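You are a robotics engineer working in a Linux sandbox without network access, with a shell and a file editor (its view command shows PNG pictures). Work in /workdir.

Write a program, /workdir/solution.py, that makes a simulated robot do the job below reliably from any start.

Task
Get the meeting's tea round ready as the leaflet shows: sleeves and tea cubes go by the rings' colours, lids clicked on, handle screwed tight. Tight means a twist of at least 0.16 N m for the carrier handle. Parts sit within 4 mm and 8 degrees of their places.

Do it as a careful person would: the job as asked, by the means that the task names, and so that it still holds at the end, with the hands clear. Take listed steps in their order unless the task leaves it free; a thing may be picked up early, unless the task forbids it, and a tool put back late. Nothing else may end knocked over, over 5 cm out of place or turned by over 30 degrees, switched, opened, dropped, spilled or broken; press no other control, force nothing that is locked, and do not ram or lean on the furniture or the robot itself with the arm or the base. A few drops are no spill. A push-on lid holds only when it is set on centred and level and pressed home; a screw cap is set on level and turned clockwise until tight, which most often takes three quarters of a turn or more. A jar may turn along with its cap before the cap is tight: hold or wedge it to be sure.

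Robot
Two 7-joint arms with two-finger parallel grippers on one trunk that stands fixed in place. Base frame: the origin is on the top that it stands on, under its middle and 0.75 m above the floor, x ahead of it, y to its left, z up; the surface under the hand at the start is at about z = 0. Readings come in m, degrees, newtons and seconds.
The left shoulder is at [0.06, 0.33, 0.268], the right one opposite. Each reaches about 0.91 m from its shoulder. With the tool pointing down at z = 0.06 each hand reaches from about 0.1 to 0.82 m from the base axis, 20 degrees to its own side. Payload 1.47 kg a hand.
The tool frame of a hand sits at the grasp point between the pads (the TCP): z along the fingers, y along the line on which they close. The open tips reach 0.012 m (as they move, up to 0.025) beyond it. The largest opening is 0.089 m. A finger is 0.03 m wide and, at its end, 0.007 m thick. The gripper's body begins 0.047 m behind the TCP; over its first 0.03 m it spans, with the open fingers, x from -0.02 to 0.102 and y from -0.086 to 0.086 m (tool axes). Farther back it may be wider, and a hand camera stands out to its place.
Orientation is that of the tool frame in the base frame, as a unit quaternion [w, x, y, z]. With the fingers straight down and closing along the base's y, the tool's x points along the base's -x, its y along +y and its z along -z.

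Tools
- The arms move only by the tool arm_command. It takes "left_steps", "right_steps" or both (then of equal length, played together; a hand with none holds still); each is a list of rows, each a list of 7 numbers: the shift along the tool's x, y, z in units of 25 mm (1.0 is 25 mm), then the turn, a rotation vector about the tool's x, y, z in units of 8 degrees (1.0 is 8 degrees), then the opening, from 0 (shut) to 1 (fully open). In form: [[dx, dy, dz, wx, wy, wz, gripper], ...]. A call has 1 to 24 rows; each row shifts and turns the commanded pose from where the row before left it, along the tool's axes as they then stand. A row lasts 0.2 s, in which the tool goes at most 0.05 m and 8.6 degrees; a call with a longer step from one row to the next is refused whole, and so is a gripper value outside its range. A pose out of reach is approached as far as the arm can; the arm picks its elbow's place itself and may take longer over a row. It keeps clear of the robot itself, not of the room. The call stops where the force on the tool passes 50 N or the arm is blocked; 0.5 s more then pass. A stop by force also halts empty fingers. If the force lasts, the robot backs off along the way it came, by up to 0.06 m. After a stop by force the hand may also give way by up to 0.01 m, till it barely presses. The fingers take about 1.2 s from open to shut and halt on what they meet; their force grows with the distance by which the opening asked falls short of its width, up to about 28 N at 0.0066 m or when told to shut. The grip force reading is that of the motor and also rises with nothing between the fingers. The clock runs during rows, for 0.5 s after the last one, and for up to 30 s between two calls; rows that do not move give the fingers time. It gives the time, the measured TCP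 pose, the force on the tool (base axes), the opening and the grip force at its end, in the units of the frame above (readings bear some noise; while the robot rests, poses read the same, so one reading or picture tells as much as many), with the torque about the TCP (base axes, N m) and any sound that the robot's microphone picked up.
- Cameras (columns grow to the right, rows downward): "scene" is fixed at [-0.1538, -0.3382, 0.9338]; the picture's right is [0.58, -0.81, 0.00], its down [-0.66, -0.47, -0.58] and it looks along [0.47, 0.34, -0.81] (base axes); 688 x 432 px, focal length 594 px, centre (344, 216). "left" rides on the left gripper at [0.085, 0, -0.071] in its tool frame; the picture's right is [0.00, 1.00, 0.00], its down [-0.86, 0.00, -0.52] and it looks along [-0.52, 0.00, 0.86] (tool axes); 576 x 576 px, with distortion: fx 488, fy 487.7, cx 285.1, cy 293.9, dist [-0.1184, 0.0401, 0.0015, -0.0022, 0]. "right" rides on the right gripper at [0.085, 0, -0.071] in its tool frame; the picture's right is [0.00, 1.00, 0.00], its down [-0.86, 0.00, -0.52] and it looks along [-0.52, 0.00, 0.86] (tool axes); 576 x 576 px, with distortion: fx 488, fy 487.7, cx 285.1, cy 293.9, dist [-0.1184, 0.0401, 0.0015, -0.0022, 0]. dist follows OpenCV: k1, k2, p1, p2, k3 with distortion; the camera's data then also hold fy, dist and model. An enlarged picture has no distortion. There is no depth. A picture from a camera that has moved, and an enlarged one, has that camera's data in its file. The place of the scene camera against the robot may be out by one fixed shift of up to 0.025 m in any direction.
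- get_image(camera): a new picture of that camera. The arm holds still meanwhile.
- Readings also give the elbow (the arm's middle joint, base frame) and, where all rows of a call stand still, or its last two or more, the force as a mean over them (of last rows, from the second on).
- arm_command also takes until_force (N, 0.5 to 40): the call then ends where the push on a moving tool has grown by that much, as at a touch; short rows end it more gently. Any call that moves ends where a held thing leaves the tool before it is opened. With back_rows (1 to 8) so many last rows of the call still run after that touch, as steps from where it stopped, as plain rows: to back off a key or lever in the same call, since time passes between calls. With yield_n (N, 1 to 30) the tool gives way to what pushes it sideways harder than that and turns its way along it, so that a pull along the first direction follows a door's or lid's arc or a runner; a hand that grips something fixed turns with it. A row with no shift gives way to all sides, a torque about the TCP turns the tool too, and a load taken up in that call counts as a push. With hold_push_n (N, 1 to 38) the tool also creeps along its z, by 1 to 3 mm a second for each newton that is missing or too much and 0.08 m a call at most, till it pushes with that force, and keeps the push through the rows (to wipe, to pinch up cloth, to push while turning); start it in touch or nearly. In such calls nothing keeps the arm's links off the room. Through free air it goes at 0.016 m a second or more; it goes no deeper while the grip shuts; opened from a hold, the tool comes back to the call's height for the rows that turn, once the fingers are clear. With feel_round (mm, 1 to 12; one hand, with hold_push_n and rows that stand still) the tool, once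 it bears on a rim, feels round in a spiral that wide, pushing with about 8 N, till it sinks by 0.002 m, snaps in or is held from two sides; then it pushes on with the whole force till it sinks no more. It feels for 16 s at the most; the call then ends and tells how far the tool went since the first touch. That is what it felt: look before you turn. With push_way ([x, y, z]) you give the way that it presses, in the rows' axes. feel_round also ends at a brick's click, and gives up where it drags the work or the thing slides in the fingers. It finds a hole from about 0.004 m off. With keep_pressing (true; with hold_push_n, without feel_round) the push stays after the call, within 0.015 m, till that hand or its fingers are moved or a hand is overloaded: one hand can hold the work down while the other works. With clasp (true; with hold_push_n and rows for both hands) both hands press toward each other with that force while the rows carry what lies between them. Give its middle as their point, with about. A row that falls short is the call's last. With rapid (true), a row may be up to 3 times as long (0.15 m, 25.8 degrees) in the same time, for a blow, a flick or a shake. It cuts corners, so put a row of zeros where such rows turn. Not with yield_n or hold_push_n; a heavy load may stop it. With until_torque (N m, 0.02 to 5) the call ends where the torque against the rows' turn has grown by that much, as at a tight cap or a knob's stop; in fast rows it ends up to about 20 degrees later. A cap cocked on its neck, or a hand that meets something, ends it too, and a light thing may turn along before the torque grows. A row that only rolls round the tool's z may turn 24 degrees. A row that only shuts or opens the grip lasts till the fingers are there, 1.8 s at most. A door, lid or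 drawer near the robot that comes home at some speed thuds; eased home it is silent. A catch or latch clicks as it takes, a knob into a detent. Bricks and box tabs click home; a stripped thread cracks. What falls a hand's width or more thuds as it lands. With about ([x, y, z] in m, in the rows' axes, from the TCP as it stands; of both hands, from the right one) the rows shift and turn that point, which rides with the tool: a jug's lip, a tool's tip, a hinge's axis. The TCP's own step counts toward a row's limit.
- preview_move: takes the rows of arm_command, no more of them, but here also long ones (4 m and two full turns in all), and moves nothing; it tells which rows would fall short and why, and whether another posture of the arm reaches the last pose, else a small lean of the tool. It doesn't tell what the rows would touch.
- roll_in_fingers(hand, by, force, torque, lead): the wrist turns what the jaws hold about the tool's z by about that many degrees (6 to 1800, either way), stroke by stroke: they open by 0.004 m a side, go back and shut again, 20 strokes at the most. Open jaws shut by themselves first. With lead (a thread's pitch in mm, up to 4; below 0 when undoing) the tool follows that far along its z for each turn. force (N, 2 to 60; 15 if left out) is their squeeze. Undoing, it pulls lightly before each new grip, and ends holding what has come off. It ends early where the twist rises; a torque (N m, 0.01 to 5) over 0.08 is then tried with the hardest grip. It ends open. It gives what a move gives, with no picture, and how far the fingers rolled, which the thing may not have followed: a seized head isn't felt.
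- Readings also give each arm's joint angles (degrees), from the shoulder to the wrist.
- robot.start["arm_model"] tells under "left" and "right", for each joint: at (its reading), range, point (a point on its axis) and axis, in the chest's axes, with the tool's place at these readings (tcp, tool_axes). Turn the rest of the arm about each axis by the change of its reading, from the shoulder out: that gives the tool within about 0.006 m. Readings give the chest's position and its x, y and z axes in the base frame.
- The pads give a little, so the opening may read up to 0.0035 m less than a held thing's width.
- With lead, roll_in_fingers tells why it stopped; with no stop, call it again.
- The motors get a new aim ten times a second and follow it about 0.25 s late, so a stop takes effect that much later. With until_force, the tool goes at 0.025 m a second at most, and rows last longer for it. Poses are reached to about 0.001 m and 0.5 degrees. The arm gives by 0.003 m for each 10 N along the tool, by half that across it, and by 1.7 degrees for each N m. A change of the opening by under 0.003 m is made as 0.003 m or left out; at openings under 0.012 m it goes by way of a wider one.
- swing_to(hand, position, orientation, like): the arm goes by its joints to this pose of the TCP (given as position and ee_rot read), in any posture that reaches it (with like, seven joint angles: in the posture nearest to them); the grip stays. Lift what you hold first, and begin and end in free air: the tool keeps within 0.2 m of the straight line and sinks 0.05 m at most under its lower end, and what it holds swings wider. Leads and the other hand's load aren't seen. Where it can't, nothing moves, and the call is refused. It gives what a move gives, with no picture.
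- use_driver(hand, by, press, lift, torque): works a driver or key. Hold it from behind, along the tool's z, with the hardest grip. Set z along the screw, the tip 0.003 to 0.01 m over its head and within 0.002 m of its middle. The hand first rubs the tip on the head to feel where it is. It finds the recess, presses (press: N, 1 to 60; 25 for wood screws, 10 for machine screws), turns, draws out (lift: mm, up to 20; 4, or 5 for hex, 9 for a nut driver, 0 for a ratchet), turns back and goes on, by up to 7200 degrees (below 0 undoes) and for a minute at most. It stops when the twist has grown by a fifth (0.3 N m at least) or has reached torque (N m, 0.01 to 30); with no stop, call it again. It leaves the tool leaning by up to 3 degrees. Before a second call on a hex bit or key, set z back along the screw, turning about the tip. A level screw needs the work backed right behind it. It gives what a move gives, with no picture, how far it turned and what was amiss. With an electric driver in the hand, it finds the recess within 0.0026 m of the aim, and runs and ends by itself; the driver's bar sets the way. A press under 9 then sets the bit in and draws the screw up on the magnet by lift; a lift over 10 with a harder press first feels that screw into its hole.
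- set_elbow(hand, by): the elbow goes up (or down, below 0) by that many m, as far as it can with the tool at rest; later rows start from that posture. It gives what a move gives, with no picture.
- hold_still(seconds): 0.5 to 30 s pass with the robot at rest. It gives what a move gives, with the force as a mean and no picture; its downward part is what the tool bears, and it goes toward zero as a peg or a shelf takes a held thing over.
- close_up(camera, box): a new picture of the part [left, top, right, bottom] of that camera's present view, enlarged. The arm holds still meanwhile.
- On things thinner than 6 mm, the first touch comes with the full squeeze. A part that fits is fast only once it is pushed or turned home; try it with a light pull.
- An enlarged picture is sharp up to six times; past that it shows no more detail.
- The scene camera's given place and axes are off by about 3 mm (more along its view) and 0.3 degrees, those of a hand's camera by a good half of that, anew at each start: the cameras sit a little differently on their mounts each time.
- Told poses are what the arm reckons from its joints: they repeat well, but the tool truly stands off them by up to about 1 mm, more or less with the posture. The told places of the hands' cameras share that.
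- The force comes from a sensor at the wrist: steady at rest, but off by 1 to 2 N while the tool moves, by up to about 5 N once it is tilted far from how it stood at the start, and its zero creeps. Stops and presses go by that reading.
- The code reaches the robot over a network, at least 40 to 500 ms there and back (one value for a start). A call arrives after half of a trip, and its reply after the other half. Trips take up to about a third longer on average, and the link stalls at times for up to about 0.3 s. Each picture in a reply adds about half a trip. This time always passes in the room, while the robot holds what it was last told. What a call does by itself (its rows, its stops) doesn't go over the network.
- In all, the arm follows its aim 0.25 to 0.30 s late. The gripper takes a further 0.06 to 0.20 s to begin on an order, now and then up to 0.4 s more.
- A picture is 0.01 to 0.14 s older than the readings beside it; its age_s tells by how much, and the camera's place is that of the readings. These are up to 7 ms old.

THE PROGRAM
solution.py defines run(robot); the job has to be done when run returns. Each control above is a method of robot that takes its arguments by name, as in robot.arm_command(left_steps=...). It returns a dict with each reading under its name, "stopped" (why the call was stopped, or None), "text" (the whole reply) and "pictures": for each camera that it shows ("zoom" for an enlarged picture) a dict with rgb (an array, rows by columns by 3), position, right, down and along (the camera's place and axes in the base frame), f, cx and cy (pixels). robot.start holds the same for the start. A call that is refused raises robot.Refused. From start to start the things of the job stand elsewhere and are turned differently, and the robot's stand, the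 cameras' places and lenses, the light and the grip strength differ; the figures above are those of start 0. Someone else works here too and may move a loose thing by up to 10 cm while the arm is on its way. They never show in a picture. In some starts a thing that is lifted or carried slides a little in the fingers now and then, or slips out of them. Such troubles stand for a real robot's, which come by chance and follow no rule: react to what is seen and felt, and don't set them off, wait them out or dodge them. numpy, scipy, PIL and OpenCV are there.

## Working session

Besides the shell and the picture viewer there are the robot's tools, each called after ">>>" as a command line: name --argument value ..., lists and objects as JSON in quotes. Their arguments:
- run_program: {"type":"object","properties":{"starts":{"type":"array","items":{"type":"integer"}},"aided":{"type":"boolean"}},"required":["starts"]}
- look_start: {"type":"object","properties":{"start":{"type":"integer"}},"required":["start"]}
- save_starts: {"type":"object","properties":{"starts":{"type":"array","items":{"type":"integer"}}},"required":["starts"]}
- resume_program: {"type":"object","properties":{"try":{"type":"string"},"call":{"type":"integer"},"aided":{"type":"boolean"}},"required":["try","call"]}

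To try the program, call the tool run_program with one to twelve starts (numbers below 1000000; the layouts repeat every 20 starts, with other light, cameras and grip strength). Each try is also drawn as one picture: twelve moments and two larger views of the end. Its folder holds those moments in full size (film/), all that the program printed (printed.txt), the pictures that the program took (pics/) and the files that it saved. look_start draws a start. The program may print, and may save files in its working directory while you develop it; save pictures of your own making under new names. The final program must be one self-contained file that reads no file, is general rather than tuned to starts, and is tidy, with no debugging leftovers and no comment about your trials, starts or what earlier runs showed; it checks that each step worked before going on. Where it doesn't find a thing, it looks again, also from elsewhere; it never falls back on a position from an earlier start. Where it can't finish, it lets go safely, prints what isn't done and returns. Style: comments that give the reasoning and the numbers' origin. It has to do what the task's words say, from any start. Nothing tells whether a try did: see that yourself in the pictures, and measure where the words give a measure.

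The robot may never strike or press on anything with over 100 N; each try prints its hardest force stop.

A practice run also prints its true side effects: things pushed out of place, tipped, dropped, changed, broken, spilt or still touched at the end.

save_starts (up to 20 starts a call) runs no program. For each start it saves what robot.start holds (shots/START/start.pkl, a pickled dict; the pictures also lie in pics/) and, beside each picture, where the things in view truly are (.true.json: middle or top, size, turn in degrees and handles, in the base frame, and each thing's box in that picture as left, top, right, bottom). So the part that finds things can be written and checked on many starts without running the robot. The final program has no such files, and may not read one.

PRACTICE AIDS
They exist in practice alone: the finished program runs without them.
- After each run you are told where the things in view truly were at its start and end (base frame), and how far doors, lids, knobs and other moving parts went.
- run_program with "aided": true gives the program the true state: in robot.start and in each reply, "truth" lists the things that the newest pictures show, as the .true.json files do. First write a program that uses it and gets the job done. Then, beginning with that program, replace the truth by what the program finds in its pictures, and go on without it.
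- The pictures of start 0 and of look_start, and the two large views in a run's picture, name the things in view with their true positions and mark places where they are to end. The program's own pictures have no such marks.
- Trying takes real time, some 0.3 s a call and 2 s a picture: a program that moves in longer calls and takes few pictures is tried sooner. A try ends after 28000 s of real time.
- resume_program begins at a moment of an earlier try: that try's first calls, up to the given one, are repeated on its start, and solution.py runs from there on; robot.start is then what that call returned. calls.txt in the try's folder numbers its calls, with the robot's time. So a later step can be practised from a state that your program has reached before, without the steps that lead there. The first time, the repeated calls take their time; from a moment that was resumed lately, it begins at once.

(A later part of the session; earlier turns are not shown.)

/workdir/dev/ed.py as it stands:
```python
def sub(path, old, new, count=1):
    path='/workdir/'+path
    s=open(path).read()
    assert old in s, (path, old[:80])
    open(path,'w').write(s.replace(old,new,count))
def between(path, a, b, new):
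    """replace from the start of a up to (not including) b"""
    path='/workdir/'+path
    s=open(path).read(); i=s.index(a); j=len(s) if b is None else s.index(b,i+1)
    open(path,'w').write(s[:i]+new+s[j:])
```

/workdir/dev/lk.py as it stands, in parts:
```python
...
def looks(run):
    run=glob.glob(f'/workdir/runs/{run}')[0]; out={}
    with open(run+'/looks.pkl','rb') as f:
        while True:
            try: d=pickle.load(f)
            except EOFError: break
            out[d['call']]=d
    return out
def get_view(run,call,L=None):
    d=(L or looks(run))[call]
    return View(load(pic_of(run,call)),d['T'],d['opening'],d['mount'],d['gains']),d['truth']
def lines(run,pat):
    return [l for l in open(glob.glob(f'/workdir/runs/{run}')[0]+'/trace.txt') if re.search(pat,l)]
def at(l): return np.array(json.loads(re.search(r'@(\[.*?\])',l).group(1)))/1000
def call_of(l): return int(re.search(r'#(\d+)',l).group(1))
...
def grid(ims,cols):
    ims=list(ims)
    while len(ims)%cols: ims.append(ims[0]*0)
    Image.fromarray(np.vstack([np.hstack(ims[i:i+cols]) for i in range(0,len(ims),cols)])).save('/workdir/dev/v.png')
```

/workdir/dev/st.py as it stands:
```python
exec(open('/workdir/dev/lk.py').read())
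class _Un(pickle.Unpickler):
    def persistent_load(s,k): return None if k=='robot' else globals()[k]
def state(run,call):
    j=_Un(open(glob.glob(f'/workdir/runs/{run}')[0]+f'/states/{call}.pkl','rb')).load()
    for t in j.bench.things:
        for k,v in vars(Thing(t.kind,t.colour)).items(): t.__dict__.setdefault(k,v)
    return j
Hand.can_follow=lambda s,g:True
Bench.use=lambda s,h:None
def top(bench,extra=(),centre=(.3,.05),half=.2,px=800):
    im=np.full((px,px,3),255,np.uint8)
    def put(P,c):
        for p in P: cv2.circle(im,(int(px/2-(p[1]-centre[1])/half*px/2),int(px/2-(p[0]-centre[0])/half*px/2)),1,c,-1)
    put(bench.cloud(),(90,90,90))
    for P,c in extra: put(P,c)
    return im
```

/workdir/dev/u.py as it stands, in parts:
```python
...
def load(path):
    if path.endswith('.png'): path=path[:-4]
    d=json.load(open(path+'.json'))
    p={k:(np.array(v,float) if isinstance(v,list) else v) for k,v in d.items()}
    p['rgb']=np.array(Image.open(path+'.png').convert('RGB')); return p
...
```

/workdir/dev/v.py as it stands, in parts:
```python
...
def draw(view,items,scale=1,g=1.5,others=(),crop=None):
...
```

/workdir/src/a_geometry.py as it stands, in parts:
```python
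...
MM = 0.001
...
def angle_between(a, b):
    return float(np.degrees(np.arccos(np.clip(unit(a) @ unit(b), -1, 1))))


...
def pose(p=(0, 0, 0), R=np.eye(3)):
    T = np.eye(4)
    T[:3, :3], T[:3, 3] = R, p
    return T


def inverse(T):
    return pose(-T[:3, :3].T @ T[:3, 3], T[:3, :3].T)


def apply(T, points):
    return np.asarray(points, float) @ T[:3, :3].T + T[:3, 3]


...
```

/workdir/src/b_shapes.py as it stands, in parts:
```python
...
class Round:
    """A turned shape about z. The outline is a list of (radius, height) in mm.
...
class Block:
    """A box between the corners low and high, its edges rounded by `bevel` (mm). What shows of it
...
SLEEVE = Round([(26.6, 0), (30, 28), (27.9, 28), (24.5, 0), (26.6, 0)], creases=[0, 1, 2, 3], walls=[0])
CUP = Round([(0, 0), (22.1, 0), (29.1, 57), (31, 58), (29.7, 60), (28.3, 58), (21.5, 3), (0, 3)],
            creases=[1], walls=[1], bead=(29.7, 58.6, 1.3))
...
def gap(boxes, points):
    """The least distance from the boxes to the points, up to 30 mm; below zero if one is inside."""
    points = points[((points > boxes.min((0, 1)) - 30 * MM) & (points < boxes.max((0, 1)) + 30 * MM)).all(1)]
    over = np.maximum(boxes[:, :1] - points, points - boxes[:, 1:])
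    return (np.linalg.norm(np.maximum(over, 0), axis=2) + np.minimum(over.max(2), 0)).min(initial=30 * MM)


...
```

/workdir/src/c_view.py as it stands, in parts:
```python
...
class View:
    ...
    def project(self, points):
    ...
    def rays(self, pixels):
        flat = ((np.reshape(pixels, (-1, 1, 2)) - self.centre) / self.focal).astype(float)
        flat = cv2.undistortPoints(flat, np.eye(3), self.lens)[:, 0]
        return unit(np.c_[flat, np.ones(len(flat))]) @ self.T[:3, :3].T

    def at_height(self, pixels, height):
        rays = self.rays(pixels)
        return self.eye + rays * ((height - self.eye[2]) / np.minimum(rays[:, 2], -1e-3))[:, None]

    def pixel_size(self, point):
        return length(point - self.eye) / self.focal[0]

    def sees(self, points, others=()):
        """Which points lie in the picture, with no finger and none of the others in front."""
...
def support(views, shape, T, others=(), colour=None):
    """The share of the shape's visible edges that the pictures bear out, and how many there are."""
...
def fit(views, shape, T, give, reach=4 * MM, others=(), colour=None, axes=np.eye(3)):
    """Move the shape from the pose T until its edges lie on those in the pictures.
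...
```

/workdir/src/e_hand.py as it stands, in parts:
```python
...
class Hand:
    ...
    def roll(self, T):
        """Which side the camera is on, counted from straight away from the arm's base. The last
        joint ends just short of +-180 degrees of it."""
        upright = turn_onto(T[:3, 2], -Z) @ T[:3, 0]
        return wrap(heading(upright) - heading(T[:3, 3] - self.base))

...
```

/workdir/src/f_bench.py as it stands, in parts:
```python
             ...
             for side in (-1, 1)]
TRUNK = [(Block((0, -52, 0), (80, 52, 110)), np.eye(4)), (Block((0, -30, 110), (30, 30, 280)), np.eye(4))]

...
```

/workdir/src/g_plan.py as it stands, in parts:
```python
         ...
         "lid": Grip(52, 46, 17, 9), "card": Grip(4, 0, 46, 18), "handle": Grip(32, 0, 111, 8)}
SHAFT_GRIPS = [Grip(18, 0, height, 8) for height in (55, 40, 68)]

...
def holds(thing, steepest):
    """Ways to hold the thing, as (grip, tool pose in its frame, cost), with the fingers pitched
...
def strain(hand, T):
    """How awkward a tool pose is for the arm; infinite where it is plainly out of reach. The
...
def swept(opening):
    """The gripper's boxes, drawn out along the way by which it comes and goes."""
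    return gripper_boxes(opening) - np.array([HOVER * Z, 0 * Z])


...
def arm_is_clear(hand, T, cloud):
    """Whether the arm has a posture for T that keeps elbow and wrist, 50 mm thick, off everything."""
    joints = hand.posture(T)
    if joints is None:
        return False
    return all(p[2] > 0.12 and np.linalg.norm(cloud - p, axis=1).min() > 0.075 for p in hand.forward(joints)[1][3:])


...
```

```bash
cd /workdir; awk '/take card/{p=1} p' runs/020_start29/trace.txt | cut -c1-210 | head -70; echo; tail -22 runs/020_start39/trace.txt | cut -c1-200
```

```text
 740 take card call 466 real1263
 740 plan card right lean0/0 roll21/30 open18 goal[281, 50] cpu0.0 
 744   inspect#470 card 1.00 @[221,99,29] t0 err[-1.4,-1.3,-2.3] tt0 yaw0 
 749   inspect#473 card 0.91 @[221,99,30] t0 err[-1.1,-1.2,-0.7] tt0 yaw0 
 756   load#479 card 1.0 @[281,51,81] t0 err[-1.2,-0.7,-0.1] tt0 yaw0 w 4.0 moved [0.9, -0.3, -0.1]
 756   aim [280.9, 49.9] carrier [380.9, 50.3] 0.2 0.99
 766    #485  hold_push_n=5 |  [281.5, 49.4, 96.3] w 4.0 F [-1.0, -4.0, 5.9] M 0.04
 766   enter False 9.5 at [281.2, 50.5] F [-1.0, -4.0, 5.9] 
 769   load#488 card 1.0 @[280,50,79] t1 err[-1.6,0.0,0.2] tt0 yaw0 w 4.0 moved [-0.2, 0.1, -0.2]
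 769   aim [281.0, 49.8] carrier [381.0, 50.2] 0.2 0.92
 779    #494  hold_push_n=5 |  [281.4, 49.2, 95.8] w 4.0 F [-0.8, -4.1, 6.0] M 0.02
 779   enter False 9.2 at [281.1, 50.2] F [-0.8, -4.1, 6.0] 
 782   load#497 card 1.0 @[281,50,79] t0 err[-0.9,-0.1,-0.0] tt1 yaw0 w 4.0 moved [0.1, -0.0, 0.2]
 782   aim [281.0, 49.9] carrier [381.0, 50.2] 0.2 1.0
 788   enter True -0.3 at [281.4, 49.8] F [0.2, -0.7, 0.1] stop
 792   inspect#504 card 1.00 @[281,51,61] t0 err[-1.1,1.4,1.7] tt0 yaw0 
 792   => card OK 0.52
 792 take handle call 504 real1375
 792 plan handle NONE cpu0.0 
 792 plan handle right lean37/52 roll73/43 open32 goal[412, -210] cpu2.0 refused1 (the arm would meet the robot's body; sho)
 800   inspect#510 handle 0.92 @[229,-21,23] t88 
 805   inspect#513 handle 0.93 @[229,-21,23] t88 
 815   load#519 handle 0.31 @[412,-210,89] t0 w 17.5 moved [1.5, 0.4, -0.8]
 826   inspect#527 handle 0.91 @[411,-210,71] t0 
 826 take handle call 527 real1430
 826 plan handle right lean0/0 roll7/7 open46 goal[381, 50] cpu0.1 
 831   inspect#532 handle 0.81 @[411,-209,71] t0 
 837   inspect#535 handle 0.85 @[410,-209,71] t0 
 847   load#541 handle 0.96 @[382,52,126] t0 w 31.7 moved [0.2, 0.4, 0.0]
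 847   aim [380.9, 50.0] carrier [380.9, 50.0] 0.1 0.83
 856   enter True 3.1 at [381.2, 50.0] F [0.5, -0.4, 0.2] stop
 866    #550  hold_push_n=10 keep_pressing=True |  [380.3, 145.8, 58.6] w 0.0 F [-4.6, 1.7, 10.7] M -0.02
 934    #551 roll_in_fingers by=1440 force=25 torque=0.24 lead=1.25 |  fingers rolled=1060.0 strokes=7 [381.3, 50.3, 165.1] w 47.5 F [-0.1, -0.7, -0.1] M -0.01
 957    #552 roll_in_fingers by=1440 force=25 torque=0.24 lead=1.25 | the twist at the wrist rose to the torque asked for fingers rolled=1.0 strokes=2 [381.7, 50.6, 165.6] w 47.5 F [0.3, -0.6, 0.0] M 0.0
 966   inspect#559 handle 0.85 @[382,51,103] t0 
 966   => handle FAILED 0.88
 966 take handle call 559 real3156
 966 plan handle right lean0/0 roll2/-3 open46 goal[381, 50] cpu0.0 
 970   inspect#563 handle 0.85 @[382,51,102] t0 
 975   inspect#566 handle 0.91 @[381,50,99] t0 
 982   load#572 handle 0.96 @[382,51,126] t1 w 31.7 moved [1.2, 0.6, -0.0]
 982   aim [380.9, 50.3] carrier [380.9, 50.3] 0.0 0.28
 992   enter True -0.3 at [381.0, 50.3] F [0.3, -0.7, -6.0] stop
1002    #581  hold_push_n=10 keep_pressing=True |  [380.9, 147.3, 58.8] w 0.0 F [-4.5, 1.7, 10.8] M -0.03
1014    #582 roll_in_fingers by=1440 force=25 torque=0.24 lead=1.25 | the twist at the wrist rose to the torque asked for fingers rolled=1.0 strokes=2 [382.0, 51.1, 166.0] w 47.5 F [0.3, -0.6, -0.1] M -0.01
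1024   inspect#589 handle 0.88 @[382,51,101] t0 
1024   => handle FAILED 0.36
1024 take handle call 589 real3536
1024 plan handle right lean0/0 roll26/26 open46 goal[381, 50] cpu0.1 
1027   inspect#593 handle 0.88 @[381,51,101] t0 
1033   inspect#596 handle 0.92 @[382,50,99] t0 
1040   load#602 handle 0.47 @[380,51,126] t0 w 31.7 moved [0.5, 0.0, 0.2]
1040   aim [381.1, 50.3] carrier [381.1, 50.3] 0.6 0.32
1051   enter True 0.1 at [381.7, 50.8] F [0.2, -0.7, -7.2] stop
1060    #611  hold_push_n=10 keep_pressing=True |  [381.3, 147.1, 58.3] w 0.0 F [-3.1, -0.1, 10.3] M -0.05
1072    #612 roll_in_fingers by=1440 force=25 torque=0.24 lead=1.25 | the twist at the wrist rose to the torque asked for fingers rolled=1.0 strokes=2 [382.2, 51.8, 166.8] w 47.5 F [0.3, -0.8, -0.1] M 0.0
1081   inspect#619 handle 0.88 @[381,50,101] t0 
1081   => handle FAILED 0.48
1081 take handle call 619 real3878
1081 plan handle right lean0/0 roll-48/-18 open46 goal[381, 50] cpu0.1 
1086   inspect#623 handle 0.83 @[382,49,102] t0 
1092   inspect#626 handle 0.88 @[381,49,99] t0 
1099   load#632 handle 0.45 @[381,51,125] t1 w 31.7 moved [0.6, -0.1, 0.3]
1099   aim [381.8, 48.1] carrier [381.8, 48.1] 0.6 0.37
1110   enter True -0.1 at [381.4, 48.8] F [0.2, -0.1, -5.7] stop
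1118    #641  hold_push_n=10 keep_pressing=True |  [381.3, 151.8, 58.5] w 0.0 F [-4.4, 2.8, 8.8] M 0.0
1130    #642 roll_in_fingers by=1440 force=25 torque=0.24 lead=1.25 | the twist at the wrist rose to the torque asked for fingers rolled=1.0 strokes=2 [384.0, 48.1, 165.6] w 47.5 F [0.3, -1.0, -0.1] M 0.0
1140   inspect#649 handle 0.86 @[382,47,103] t0 
1140   => handle FAILED 0.76
1140 take handle call 649 real4257

    return self.put(thing, chosen, place, receivers)
           ~~~~~~~~^^^^^^^^^^^^^^^^^^^^^^^^^^^^^^^^^
  File "solution.py", line 1718, in g
    t=_time.process_time(); r=f(*a,**k); _S['cpu']=_time.process_time()-t; after(r,*a,**k); return r
                              ~^^^^^^^^
  File "solution.py", line 1552, in put
    fitted = entered and fast(hand)
                         ~~~~^^^^^^
  File "solution.py", line 1633, in screw_on
    reply = hand.note(hand.robot.roll_in_fingers(hand=hand.side, by=1440, force=25, torque=TIGHT, lead=1.25))
                      ~~~~~~~~~~~~~~~~~~~~~~~~~~^^^^^^^^^^^^^^^^^^^^^^^^^^^^^^^^^^^^^^^^^^^^^^^^^^^^^^^^^^^^
  File "solution.py", line 1702, in g
    try: r=f(**k)
           ~^^^^^
           ~~~~~~~~~~~~^^
Refused: the controller broke the call off; the robot may have moved

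 871 END real3140 cpu81 mem234
```

```bash
cd /workdir; grep -h "roll_in\|keep_pressing\|=> handle\|inspect.*handle.*10[0-9]\] t" runs/01[5-9]*/trace.txt runs/020*/trace.txt | cut -c1-230; ls runs/020_start22; sed -n '565,578p' runs/020_start22/calls.txt | cut -c1-250
```

```text
 948    #484 roll_in_fingers by=1440 force=25 torque=0.24 lead=1.25 |  fingers rolled=1060.0 strokes=7 [381.7, 49.2, 163.0] w 47.6 F [0.5, 0.5, -0.9] M 0.0
 972    #485 roll_in_fingers by=1440 force=25 torque=0.24 lead=1.25 | the twist at the wrist rose to the torque asked for fingers rolled=9.0 strokes=2 [381.2, 48.8, 162.7] w 47.6 F [0.7, 0.2, -0.9] M 0.0
 976   inspect#489 handle 0.84 @[382,50,102] t0 
 976   => handle OK 0.57
 881    #555 roll_in_fingers by=1440 force=25 torque=0.24 lead=1.25 |  fingers rolled=920.0 strokes=6 [379.8, 48.4, 165.3] w 47.2 F [-0.2, -0.4, 0.3] M -0.01
 908    #556 roll_in_fingers by=1440 force=25 torque=0.24 lead=1.25 | the twist at the wrist rose to the torque asked for fingers rolled=132.0 strokes=3 [380.6, 49.0, 165.6] w 46.8 F [0.3, -0.6, 0.3] M -0.01
 911   inspect#560 handle 0.95 @[380,50,100] t0 err[-0.2,0.2,-0.3] tt0 
 911   => handle OK 0.61
 820    #556  hold_push_n=10 keep_pressing=True push_way=[-0.00441857160867625, -0.5759431989417841, 0.8174777720633408] |  [382.4, 145.2, 58.5] w 0.0 F [-2.7, 1.8, 8.3] M 0.04
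 886    #557 roll_in_fingers by=1440 force=25 torque=0.24 lead=1.25 |  fingers rolled=920.0 strokes=6 [382.3, 49.8, 166.1] w 47.6 F [-0.5, -0.3, 0.4] M -0.01
 913    #558 roll_in_fingers by=1440 force=25 torque=0.24 lead=1.25 | the twist at the wrist rose to the torque asked for fingers rolled=133.0 strokes=3 [382.6, 49.2, 166.2] w 47.6 F [-0.5, -0.1, 0.4] M 0.0
 928    #565  hold_push_n=10 keep_pressing=True push_way=[0.0013050616606659813, -0.5738973677925573, 0.8189261920679033] |  [382.4, 145.2, 58.4] w 0.0 F [-3.3, 1.9, 8.2] M 0.07
 958   inspect#587 handle 0.97 @[382,50,100] t0 err[-0.7,0.0,-0.4] tt0 
 958   => handle OK 0.07
 855    #568  hold_push_n=10 keep_pressing=True |  [382.6, 146.1, 59.0] w 0.0 F [-3.7, 0.5, 8.9] M 0.02
 923    #569 roll_in_fingers by=1440 force=25 torque=0.24 lead=1.25 |  fingers rolled=1030.0 strokes=7 [382.2, 49.8, 163.8] w 47.1 F [0.7, 0.5, -0.7] M 0.01
 947    #570 roll_in_fingers by=1440 force=25 torque=0.24 lead=1.25 | the twist at the wrist rose to the torque asked for fingers rolled=30.0 strokes=2 [382.5, 49.4, 164.3] w 47.6 F [0.5, 0.7, -0.9] M 0.01
 956   inspect#577 handle 0.93 @[382,49,100] t0 
 956   => handle OK 0.14
 929    #636  hold_push_n=10 keep_pressing=True |  [382.0, -96.4, 58.5] w 0.0 F [-3.3, 0.1, 9.7] M 0.02
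 996    #637 roll_in_fingers by=1440 force=25 torque=0.24 lead=1.25 |  fingers rolled=1030.0 strokes=7 [381.8, 0.1, 163.0] w 47.5 F [1.5, 1.1, 0.6] M 0.0
1020    #638 roll_in_fingers by=1440 force=25 torque=0.24 lead=1.25 | the twist at the wrist rose to the torque asked for fingers rolled=30.0 strokes=2 [381.7, 0.1, 163.8] w 47.5 F [1.2, 0.7, 0.6] M 0.0
1030   inspect#645 handle 0.93 @[383,0,100] t0 
1030   => handle OK 0.05
 967    #550  hold_push_n=10 keep_pressing=True |  [331.9, 96.3, 57.8] w 0.0 F [-3.9, 0.8, 9.9] M -0.03
1044    #551 roll_in_fingers by=1440 force=25 torque=0.24 lead=1.25 | the twist at the wrist rose to the torque asked for fingers rolled=1061.0 strokes=8 [332.4, 0.4, 166.0] w 47.5 F [0.4, 0.3, -0.1] M 0.0
1054   inspect#558 handle 0.87 @[333,-1,102] t0 
1054   => handle OK 0.74
 866    #550  hold_push_n=10 keep_pressing=True |  [380.3, 145.8, 58.6] w 0.0 F [-4.6, 1.7, 10.7] M -0.02
 934    #551 roll_in_fingers by=1440 force=25 torque=0.24 lead=1.25 |  fingers rolled=1060.0 strokes=7 [381.3, 50.3, 165.1] w 47.5 F [-0.1, -0.7, -0.1] M -0.01
 957    #552 roll_in_fingers by=1440 force=25 torque=0.24 lead=1.25 | the twist at the wrist rose to the torque asked for fingers rolled=1.0 strokes=2 [381.7, 50.6, 165.6] w 47.5 F [0.3, -0.6, 0.0] M 0.0
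 966   inspect#559 handle 0.85 @[382,51,103] t0 
 966   => handle FAILED 0.88
 970   inspect#563 handle 0.85 @[382,51,102] t0 
1002    #581  hold_push_n=10 keep_pressing=True |  [380.9, 147.3, 58.8] w 0.0 F [-4.5, 1.7, 10.8] M -0.03
1014    #582 roll_in_fingers by=1440 force=25 torque=0.24 lead=1.25 | the twist at the wrist rose to the torque asked for fingers rolled=1.0 strokes=2 [382.0, 51.1, 166.0] w 47.5 F [0.3, -0.6, -0.1] M -0.01
1024   inspect#589 handle 0.88 @[382,51,101] t0 
1024   => handle FAILED 0.36
1027   inspect#593 handle 0.88 @[381,51,101] t0 
1060    #611  hold_push_n=10 keep_pressing=True |  [381.3, 147.1, 58.3] w 0.0 F [-3.1, -0.1, 10.3] M -0.05
1072    #612 roll_in_fingers by=1440 force=25 torque=0.24 lead=1.25 | the twist at the wrist rose to the torque asked for fingers rolled=1.0 strokes=2 [382.2, 51.8, 166.8] w 47.5 F [0.3, -0.8, -0.1] M 0.0
1081   inspect#619 handle 0.88 @[381,50,101] t0 
1081   => handle FAILED 0.48
1086   inspect#623 handle 0.83 @[382,49,102] t0 
1118    #641  hold_push_n=10 keep_pressing=True |  [381.3, 151.8, 58.5] w 0.0 F [-4.4, 2.8, 8.8] M 0.0
1130    #642 roll_in_fingers by=1440 force=25 torque=0.24 lead=1.25 | the twist at the wrist rose to the torque asked for fingers rolled=1.0 strokes=2 [384.0, 48.1, 165.6] w 47.5 F [0.3, -1.0, -0.1] M 0.0
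1140   inspect#649 handle 0.86 @[382,47,103] t0 
1140   => handle FAILED 0.76
1145   inspect#653 handle 0.87 @[381,48,101] t0 
1150   inspect#656 handle 0.94 @[382,47,100] t0 
1175    #669  hold_push_n=10 keep_pressing=True |  [380.2, 143.8, 58.5] w 0.0 F [-4.8, 2.1, 11.5] M -0.02
1187    #670 roll_in_fingers by=1440 force=25 torque=0.24 lead=1.25 | the twist at the wrist rose to the torque asked for fingers rolled=1.0 strokes=2 [383.4, 48.2, 166.0] w 47.5 F [0.2, -0.7, -0.2] M 0.0
1197   inspect#677 handle 0.85 @[383,47,102] t0 
1197   => handle FAILED 0.69
 760    #542  hold_push_n=10 keep_pressing=True |  [383.3, 53.5, 58.4] w 0.0 F [-0.4, -3.3, 9.8] M 0.06
 827    #543 roll_in_fingers by=1440 force=25 torque=0.24 lead=1.25 |  fingers rolled=1050.0 strokes=7 [382.5, 149.5, 164.9] w 47.7 F [-0.2, 0.5, 0.6] M 0.0
 850    #544 roll_in_fingers by=1440 force=25 torque=0.24 lead=1.25 | the twist at the wrist rose to the torque asked for fingers rolled=21.0 strokes=2 [382.9, 149.6, 165.1] w 47.7 F [-0.6, 0.7, 0.9] M 0.0
 859   inspect#551 handle 0.91 @[384,150,100] t0 
 859   => handle OK 0.20
 997    #580  hold_push_n=10 keep_pressing=True |  [331.5, 195.5, 58.3] w 0.0 F [-2.5, 1.2, 9.6] M 0.05
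1064    #581 roll_in_fingers by=1440 force=25 torque=0.24 lead=1.25 |  fingers rolled=1060.0 strokes=7 [331.8, 99.2, 162.9] w 47.6 F [-0.7, 0.5, 0.0] M 0.01
1086    #582 roll_in_fingers by=1440 force=25 torque=0.24 lead=1.25 | the twist at the wrist rose to the torque asked for fingers rolled=2.0 strokes=2 [331.8, 99.1, 163.0] w 47.6 F [-0.5, 0.5, 0.0] M 0.0
1097   inspect#589 handle 0.88 @[332,99,102] t0 
1097   => handle OK 0.53
 871    #594  hold_push_n=10 keep_pressing=True |  [380.9, 145.6, 58.5] w 0.0 F [-3.1, 0.4, 9.7] M -0.05
 871 REFUSED roll_in_fingers the controller broke the call off; the robot may have moved
    reply = hand.note(hand.robot.roll_in_fingers(hand=hand.side, by=1440, force=25, torque=TIGHT, lead=1.25))
calls.txt
film
film.png
looks.pkl
pics
printed.txt
solution.py
states
trace.txt
565 849.7 s arm_command
566 851.1 s arm_command
567 853.4 s arm_command
568 855.3 s arm_command
569 922.9 s roll_in_fingers
570 946.9 s roll_in_fingers
571 949.1 s arm_command
572 950.8 s arm_command
573 952.8 s swing_to
574 953.8 s arm_command
575 955.1 s arm_command
576 956.3 s hold_still
577 956.5 s get_image
578 957.9 s arm_command
```

View /workdir/runs/020_start22/film.png

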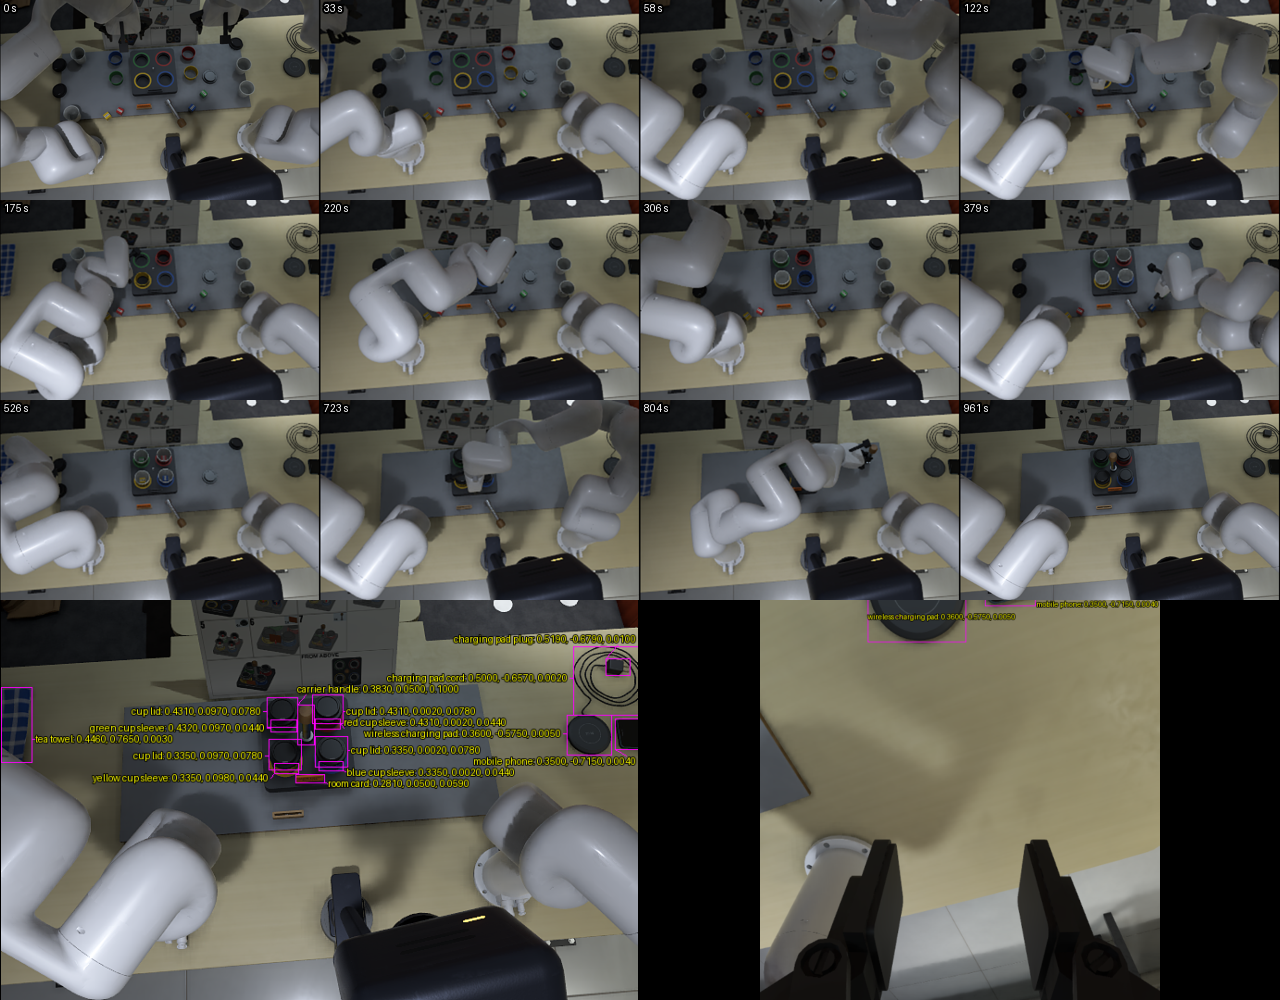

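```bash
cd /workdir; cat dev/v.py | cut -c1-200; cat > dev/g1.py <<'E'
exec(open('/workdir/dev/st.py').read())
L=looks('020_start36'); ims=[]
c0=np.array([.02,-.02,.05])
for c,d in L.items():
    if c<60:
        v,_=get_view('020_start36',c,L)
        if v.sees(np.array([[0.04,0,0.03]]))[0]:
            print(c,np.round(v.eye,3))
            ims.append(cv2.resize(draw(v,[],3,1.8,crop=(c0,.14)),(640,640)))
grid(ims[:4],2)
E
python3 dev/g1.py
```

```text
import sys,glob,pickle,json,time
import numpy as np,cv2
from PIL import Image
np.set_printoptions(precision=4,suppress=True,linewidth=170)
exec(''.join(open(f).read() for f in sorted(glob.glob('/workdir/src/[a-z]_*.py'))))
sys.path.insert(0,'/workdir/dev')
from u import load,show,gam
def toolpose(st,h):
    q=st[h+'_ee_rot']; return pose(st[h+'_position'],Rotation.from_quat([*q[1:],q[0]]).as_matrix())
CAMT=pose([0.085,0,-0.071],np.array([[0,1,0],[-0.856,0,-0.517],[-0.517,0,0.856]]).T)
def view_of(path,opening=0.0888,**k):
    p=load(path); T=pose(p['position'],np.array([p['right'],p['down'],p['along']]).T)
    return View(p,T@inverse(CAMT),opening,**k)
def truth(s): return json.load(open(f'/workdir/shots/{s%20}/pics/000_scene.true.json'))['things']
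def true_carrier(s):
    c=[t for t in truth(s) if t['name']=='room card'][0]['centre']; return pose([c[0]+.16,c[1]-.05,.036])
SURV=[7,2,3,4,5,9,10,11,14,15,16,17,19]
def survey(s):
    log=pickle.load(open(glob.glob(f'/workdir/runs/00[78]_start{s}/views.pkl')[0],'rb'))
    V=[View(p,toolpose(st,h),st[h+'_width']) for h,p,st in log]
    return {'left':(V[:4],V[4:8]),'right':(V[8:12],V[12:])}
def draw(view,items,scale=1,g=1.5,others=(),crop=None):
    im=cv2.resize(gam(np.clip(view.raw,0,255),g),None,fx=scale,fy=scale,interpolation=cv2.INTER_CUBIC)
    for it in items:
        shape,T=it[:2]
        P=apply(T,shape.edges(apply(inverse(T),view.eye))[0]); P=P[view.sees(P,others)]
        for u in (view.project(P)+.5)*scale-.5: cv2.circle(im,(int(round(u[0]*16)),int(round(u[1]*16))),14,it[2] if len(it)>2 else (255,0,255),-1,cv2.LINE_AA,4)
    if crop is not None:
        c=view.project(crop[0]); r=crop[1]/view.pixel_size(crop[0])*scale
        im=cv2.getRectSubPix(im,(int(2*r),int(2*r)),tuple(map(float,c*scale)))
    return im
15 [ 0.497 -0.059  0.28 ]
31 [0.199 0.03  0.441]
41 [ 0.496 -0.058  0.281]
57 [ 0.202 -0.127  0.439]
```

View /workdir/dev/v.png

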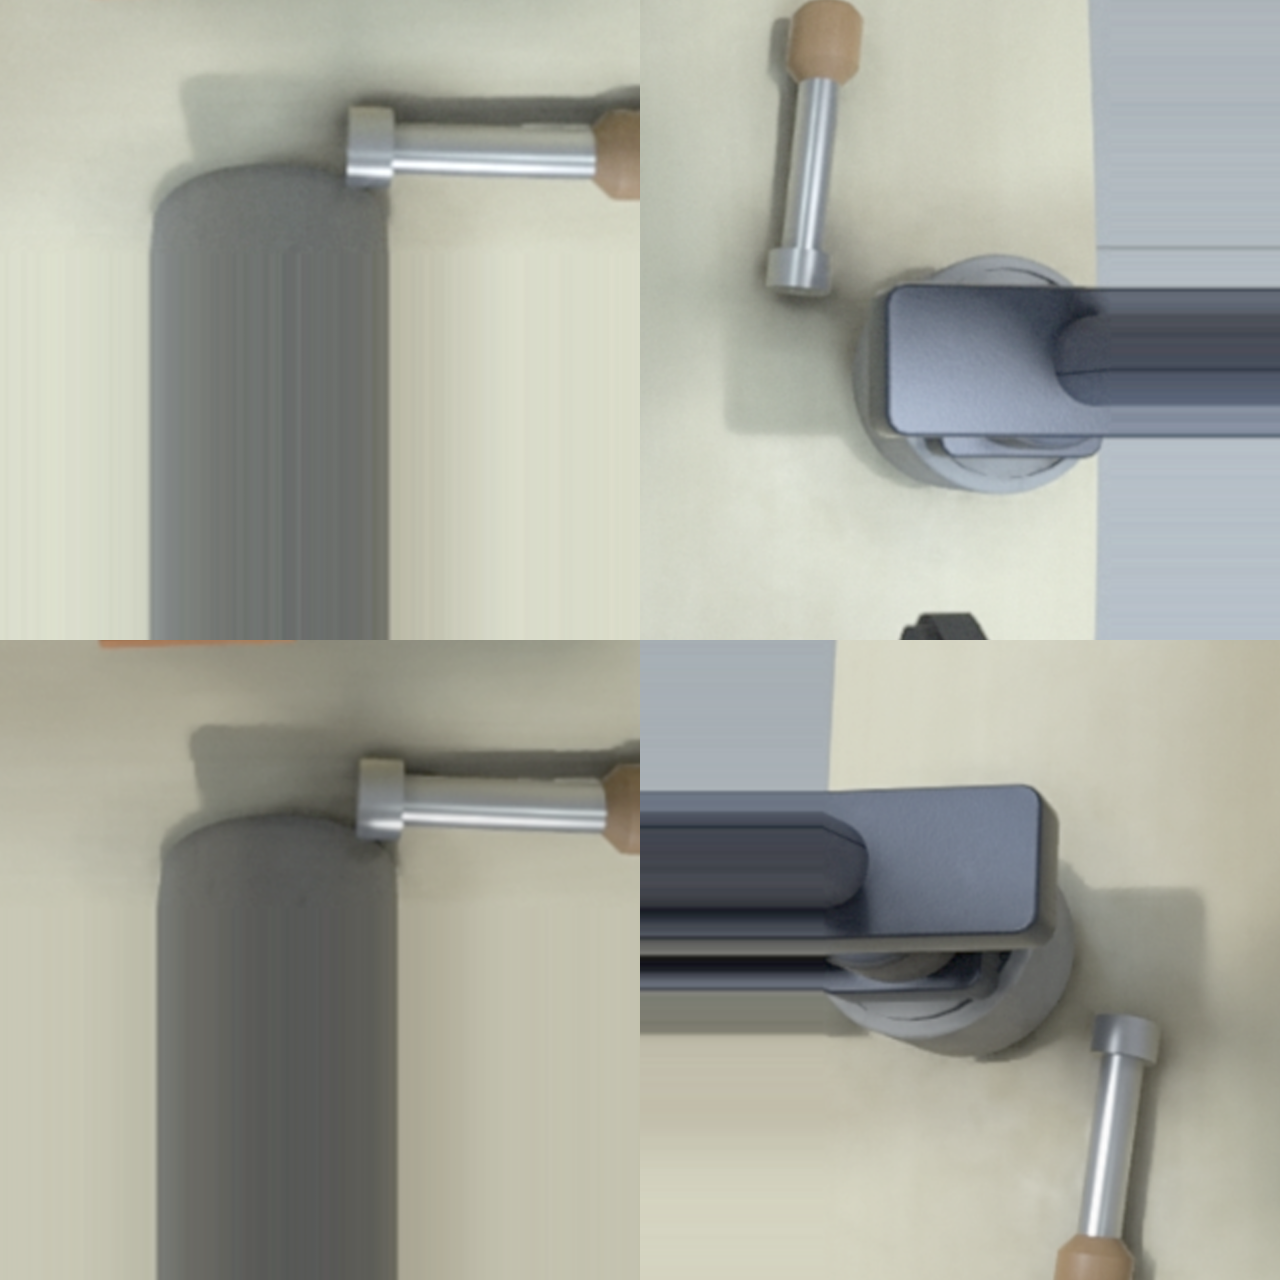

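```bash
cd /workdir; cat > dev/g2.py <<'E'
exec(open('/workdir/dev/st.py').read())
L=looks('020_start36'); c0=np.array([.02,-.02,.05])
V={c:get_view('020_start36',c,L)[0] for c in (31,57)}
def ray(c,u):
    v=V[c]; r=.14/v.pixel_size(c0); return v.eye,v.rays(v.project(c0)+(np.array(u)-320)/320*r)[0]
def tri(a,b):
    A=0;B=0
    for e,d in (ray(31,a),ray(57,b)):
        M=np.eye(3)-np.outer(d,d); A=A+M; B=B+M@e
    return np.linalg.solve(A,B)*1000
print(tri((255,290),(390,288)),tri((255,432),(390,150)),'post front',tri((417,360),(228,215)))
for z in (0,30,40,50,60): print(z,[np.round(V[31].at_height(V[31].project(c0)+(np.array(u)-320)/320*.14/V[31].pixel_size(c0),z/1000)[0]*1000) for u in ((360,255),(360,492),(213,370))])
E
python3 dev/g2.py; sed -n 1,200p dev/x4.py | cut -c1-220
```

```text
[ 68.0684 -23.5099 101.7823] [ 66.7842  26.2386 100.2692] post front [ 12.925    1.0655 109.9323]
0 [array([-23., -57.,  -0.]), array([-22.,  52.,   0.]), array([48., -3.,  0.])]
30 [array([ -8., -51.,  30.]), array([-7., 51., 30.]), array([58., -1., 30.])]
40 [array([ -3., -49.,  40.]), array([-2., 50., 40.]), array([62.,  0., 40.])]
50 [array([  2., -47.,  50.]), array([ 3., 50., 50.]), array([65.,  1., 50.])]
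60 [array([  7., -45.,  60.]), array([ 8., 49., 60.]), array([69.,  2., 60.])]

# dev: measure the loosening torque
_so=Job.screw_on
def _so2(self,hand):
    r=_so(self,hand)
    helper,=set(self.bench.hands)-{hand}
    self.hold_carrier(helper)
    hand.set_opening(0)
    for k in range(14):
        T=hand.T@pose(R=turn(Z,-1.5))
        rep=hand.note(hand.robot.arm_command(**{hand.side+'_steps':[[0,0,0,0,0,-1.0/8,0]]+[[0]*7]*2}))
        P('undo',k,rep[hand.side+'_moment'],heading(hand.T[:3,0]),rep[helper.side+'_force'])
    helper.move(helper.T @ pose(-0.12 * Z)); self.bench.use(hand)
    return r
Job.screw_on=_so2
```

```bash
cd /workdir; cat > dev/e1.py <<'E'
from ed import *
sub('src/f_bench.py','''TRUNK = [(Block((0, -52, 0), (80, 52, 110)), np.eye(4)), (Block((0, -30, 110), (30, 30, 280)), np.eye(4))]''',
'''TRUNK = [(part, np.eye(4)) for part in (Round([(52, 0), (52, 48), (0, 48)], creases=[], walls=[]),
                                        Block((0, -28, 48), (70, 28, 105)), Block((0, -22, 105), (18, 22, 280)))]''')
sub('src/g_plan.py','for height in (55, 40, 68)]','for height in (55, 40, 66, 76)]')
E
cd dev; python3 e1.py; cd ..; cat > dev/f8.py <<'E'
exec(open('/workdir/dev/st.py').read())
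n=max(int(f[:-4]) for f in os.listdir('/workdir/runs/020_start36/states'))
j=state('020_start36',n); b=j.bench; h=[t for t in b.things if t.kind=='handle'][0]
b.fixtures=TRUNK+b.fixtures[2:]
cloud=b.cloud(h); print(h.T[:3,3],h.T[:3,2],cloud.shape)
for grip,hold,cost in holds(h,105):
    T=h.T@hold
    if angle_between(T[:3,2],-Z)>40 or abs((cost-.5*SHAFT_GRIPS.index(grip))*30-round(angle_between(hold[:3,2],-Z)))>1: continue
    r=[f"{strain(k,T):.1f}/{k.roll(T):.0f}" for k in b.hands]
    print(f"h{grip.height*1000:.0f} lean{angle_between(T[:3,2],-Z):.0f}",np.round(T[:3,2],1),'cam',np.round(T[:3,0],1),r,f"room{gap(swept(grip.width+8*MM),apply(inverse(T),cloud))*1000:.1f}",[arm_is_clear(k,T,cloud) for k in b.hands])
E
python3 dev/f8.py
```

```text
[ 0.0766 -0.0377  0.01  ] [-0.1136 -0.993   0.0337] (11335, 3)
h55 lean36 [ 0.1  0.6 -0.8] cam [0.1 0.8 0.6] ['inf/172', 'inf/-4'] room30.0 [True, False]
h55 lean28 [ 0.1  0.5 -0.9] cam [0.1 0.9 0.5] ['inf/172', 'inf/-4'] room16.4 [True, True]
h55 lean13 [ 0.   0.2 -1. ] cam [0.1 1.  0.2] ['inf/172', '2.5/-4'] room-7.2 [False, False]
h55 lean2 [-0. -0. -1.] cam [ 0.1  1.  -0. ] ['inf/172', '0.2/-4'] room-12.3 [False, True]
h55 lean17 [-0.  -0.3 -1. ] cam [ 0.1  1.  -0.3] ['inf/172', '1.4/-4'] room-20.5 [False, False]
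h55 lean36 [ 0.1  0.6 -0.8] cam [-0.1 -0.8 -0.6] ['inf/-8', 'inf/176'] room30.0 [True, False]
h55 lean28 [ 0.1  0.5 -0.9] cam [-0.1 -0.9 -0.5] ['inf/-8', 'inf/176'] room30.0 [True, True]
h55 lean13 [ 0.   0.2 -1. ] cam [-0.1 -1.  -0.2] ['inf/-8', 'inf/176'] room27.2 [False, False]
h55 lean2 [-0. -0. -1.] cam [-0.1 -1.   0. ] ['0.2/-8', 'inf/176'] room3.4 [False, True]
h55 lean17 [-0.  -0.3 -1. ] cam [-0.1 -1.   0.3] ['1.4/-8', 'inf/176'] room-20.5 [False, False]
h40 lean36 [ 0.1  0.6 -0.8] cam [0.1 0.8 0.6] ['inf/172', 'inf/-4'] room21.3 [True, False]
h40 lean28 [ 0.1  0.5 -0.9] cam [0.1 0.9 0.5] ['inf/172', 'inf/-4'] room9.0 [True, True]
h40 lean13 [ 0.   0.2 -1. ] cam [0.1 1.  0.2] ['inf/172', '2.0/-4'] room-11.1 [False, True]
h40 lean2 [-0. -0. -1.] cam [ 0.1  1.  -0. ] ['inf/172', '0.2/-4'] room-12.3 [False, False]
h40 lean17 [-0.  -0.3 -1. ] cam [ 0.1  1.  -0.3] ['inf/172', '1.4/-4'] room-21.7 [False, False]
h40 lean36 [ 0.1  0.6 -0.8] cam [-0.1 -0.8 -0.6] ['inf/-8', 'inf/176'] room27.6 [True, False]
h40 lean28 [ 0.1  0.5 -0.9] cam [-0.1 -0.9 -0.5] ['inf/-8', 'inf/176'] room27.6 [True, True]
h40 lean13 [ 0.   0.2 -1. ] cam [-0.1 -1.  -0.2] ['2.0/-8', 'inf/176'] room12.2 [False, True]
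h40 lean2 [-0. -0. -1.] cam [-0.1 -1.   0. ] ['0.2/-8', 'inf/176'] room-9.8 [False, False]
h40 lean17 [-0.  -0.3 -1. ] cam [-0.1 -1.   0.3] ['1.4/-8', 'inf/176'] room-21.7 [False, False]
h66 lean36 [ 0.1  0.6 -0.8] cam [0.1 0.8 0.6] ['inf/172', 'inf/-4'] room30.0 [True, False]
h66 lean28 [ 0.1  0.5 -0.9] cam [0.1 0.9 0.5] ['inf/172', 'inf/-4'] room21.9 [True, True]
h66 lean13 [ 0.   0.2 -1. ] cam [0.1 1.  0.2] ['inf/172', 'inf/-4'] room-4.6 [True, False]
h66 lean2 [-0. -0. -1.] cam [ 0.1  1.  -0. ] ['inf/172', '0.2/-4'] room-12.3 [False, True]
h66 lean17 [-0.  -0.3 -1. ] cam [ 0.1  1.  -0.3] ['inf/172', '1.4/-4'] room-12.3 [False, False]
h66 lean36 [ 0.1  0.6 -0.8] cam [-0.1 -0.8 -0.6] ['inf/-8', 'inf/176'] room30.0 [True, False]
h66 lean28 [ 0.1  0.5 -0.9] cam [-0.1 -0.9 -0.5] ['inf/-8', 'inf/176'] room30.0 [True, True]
h66 lean13 [ 0.   0.2 -1. ] cam [-0.1 -1.  -0.2] ['inf/-8', 'inf/176'] room30.0 [True, True]
h66 lean2 [-0. -0. -1.] cam [-0.1 -1.   0. ] ['0.2/-8', 'inf/176'] room14.4 [False, True]
h66 lean17 [-0.  -0.3 -1. ] cam [-0.1 -1.   0.3] ['1.4/-8', 'inf/176'] room-10.8 [False, False]
h76 lean36 [ 0.1  0.6 -0.8] cam [0.1 0.8 0.6] ['inf/173', 'inf/-5'] room30.0 [True, False]
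h76 lean28 [ 0.1  0.5 -0.9] cam [0.1 0.9 0.5] ['inf/173', 'inf/-5'] room28.9 [True, True]
h76 lean13 [ 0.   0.2 -1. ] cam [0.1 1.  0.2] ['inf/173', 'inf/-5'] room-2.0 [True, True]
h76 lean2 [-0. -0. -1.] cam [ 0.1  1.  -0. ] ['inf/172', '0.2/-4'] room-12.3 [False, True]
h76 lean17 [-0.  -0.3 -1. ] cam [ 0.1  1.  -0.3] ['inf/172', '1.4/-4'] room-12.3 [False, False]
h76 lean36 [ 0.1  0.6 -0.8] cam [-0.1 -0.8 -0.6] ['inf/-7', 'inf/175'] room30.0 [True, False]
h76 lean28 [ 0.1  0.5 -0.9] cam [-0.1 -0.9 -0.5] ['inf/-7', 'inf/175'] room30.0 [True, True]
h76 lean13 [ 0.   0.2 -1. ] cam [-0.1 -1.  -0.2] ['inf/-7', 'inf/175'] room30.0 [True, True]
h76 lean2 [-0. -0. -1.] cam [-0.1 -1.   0. ] ['0.2/-8', 'inf/176'] room24.4 [False, True]
h76 lean17 [-0.  -0.3 -1. ] cam [-0.1 -1.   0.3] ['1.4/-8', 'inf/176'] room-1.9 [False, False]
```

```bash
cd /workdir; cat > dev/g3.py <<'E'
# sign of the cup's rock in the pinch: angle between the cup's axis and the fingers
exec(open('/workdir/dev/st.py').read())
for run in ('020_start22','020_start39','020_start30','020_start29'):
    L=looks(run)
    for kind,shape in (('cup',CUP),('sleeve',SLEEVE)):
      for l in lines(run,'load#.* '+kind):
        c=call_of(l); v,tr=get_view(run,c,L); m=at(l)
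        T=pose(m-shape.middle)
        for _ in range(2): T=fit([v],shape,T,(5,5,5,8,8,1),4*MM)
        I=inverse(v.tool)@T; rim=apply(I,shape.height*Z)
        print(run[-2:],kind,f"{support([v],shape,T)[0]:.2f} slant {np.degrees(np.arctan2(I[1,2],-I[2,2]))*np.sign(rim[1]):.1f} swing {np.degrees(np.arctan2(I[0,2],-I[2,2])):.1f} rim",np.round(rim*1000,1),'w',round(L[c]['opening']*1000,1))
E
python3 dev/g3.py; python3 - <<'E'
import pickle
s=pickle.load(open('/workdir/shots/0/start.pkl','rb')); print(s['arm_model']['right']['range'], s['arm_model']['left']['range'])
E
```

```text
22 cup 0.85 slant 10.5 swing 0.2 rim [  2.2 -26.1  16.7] w 7.1
22 cup 0.84 slant 10.0 swing 0.6 rim [ 2.2 27.4 16.9] w 7.1
22 cup 0.77 slant 10.3 swing -0.1 rim [ -0.  -26.8  18.6] w 7.1
22 cup 0.86 slant 10.5 swing -0.4 rim [ -0.  -26.6  16.6] w 7.1
22 sleeve 0.99 slant 7.2 swing 0.3 rim [-0.7 26.8 13.6] w 6.4
22 sleeve 1.00 slant 7.0 swing 0.1 rim [-0.8 27.3 13. ] w 6.4
22 sleeve 1.00 slant 7.0 swing 0.1 rim [  1.5 -26.1  13.4] w 6.0
22 sleeve 0.98 slant 7.1 swing 0.1 rim [  1.6 -26.1  12.8] w 5.3
39 cup 0.87 slant 11.1 swing -0.1 rim [ -0.  -26.7  16.3] w 6.4
39 cup 0.83 slant 10.7 swing 0.2 rim [  0.5 -26.6  16.4] w 7.1
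39 cup 0.83 slant 10.9 swing 0.9 rim [ 0.1 26.9 17.9] w 6.9
39 cup 0.78 slant 10.6 swing 0.1 rim [ 0.1 26.8 17.4] w 6.9
39 sleeve 1.00 slant 7.3 swing 0.1 rim [ -0.3 -27.3  13.7] w 6.0
39 sleeve 1.00 slant 7.2 swing 0.3 rim [-0.2 26.4 13.5] w 6.0
39 sleeve 0.98 slant 6.9 swing 0.2 rim [  0.6 -26.2  13.2] w 5.6
39 sleeve 1.00 slant 7.4 swing 0.3 rim [  0.4 -26.2  12.1] w 5.6
30 cup 0.85 slant 6.2 swing -12.2 rim [ 0.3 25.  16.3] w 7.8
30 cup 0.90 slant 11.0 swing 0.3 rim [  0.7 -28.8  17.5] w 7.0
30 cup 0.83 slant 10.3 swing 0.1 rim [  0.4 -28.2  18.1] w 6.3
30 cup 0.87 slant 11.6 swing -0.4 rim [  0.6 -28.8  17.8] w 7.0
30 sleeve 1.00 slant 7.3 swing 1.5 rim [  1.1 -27.1  12.6] w 5.2
30 sleeve 1.00 slant 7.2 swing 0.0 rim [  0.8 -27.2  13.5] w 6.3
30 sleeve 0.95 slant 7.2 swing 0.2 rim [  0.7 -28.2  13. ] w 5.6
30 sleeve 0.99 slant 6.7 swing 1.0 rim [ 0.7 25.1 13.4] w 5.6
29 cup 0.85 slant 10.9 swing -0.7 rim [  0.5 -26.7  17.8] w 7.3
29 cup 0.87 slant 10.4 swing -0.1 rim [  0.  -26.7  16.8] w 6.3
29 cup 0.83 slant 9.5 swing -0.6 rim [-0.4 27.3 18.9] w 7.3
29 cup 0.84 slant 10.5 swing -0.2 rim [-0.3 27.6 18. ] w 7.3
29 sleeve 0.99 slant 7.1 swing 0.1 rim [-0.3 26.4 13.1] w 5.9
29 sleeve 0.97 slant 7.4 swing -0.1 rim [-0.6 26.9 14. ] w 6.3
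29 sleeve 1.00 slant 7.4 swing -0.1 rim [  0.3 -26.3  12.8] w 6.3
29 sleeve 1.00 slant 7.4 swing 0.1 rim [  0.5 -26.4  12.5] w 5.9
[[-175.0, 175.0], [-116.0, 118.0], [-175.0, 175.0], [-3.0, 181.0], [-175.0, 175.0], [-95.0, 178.0], [-175.0, 175.0]] [[-175.0, 175.0], [-116.0, 118.0], [-175.0, 175.0], [-3.0, 181.0], [-175.0, 175.0], [-95.0, 178.0], [-175.0, 175.0]]
```

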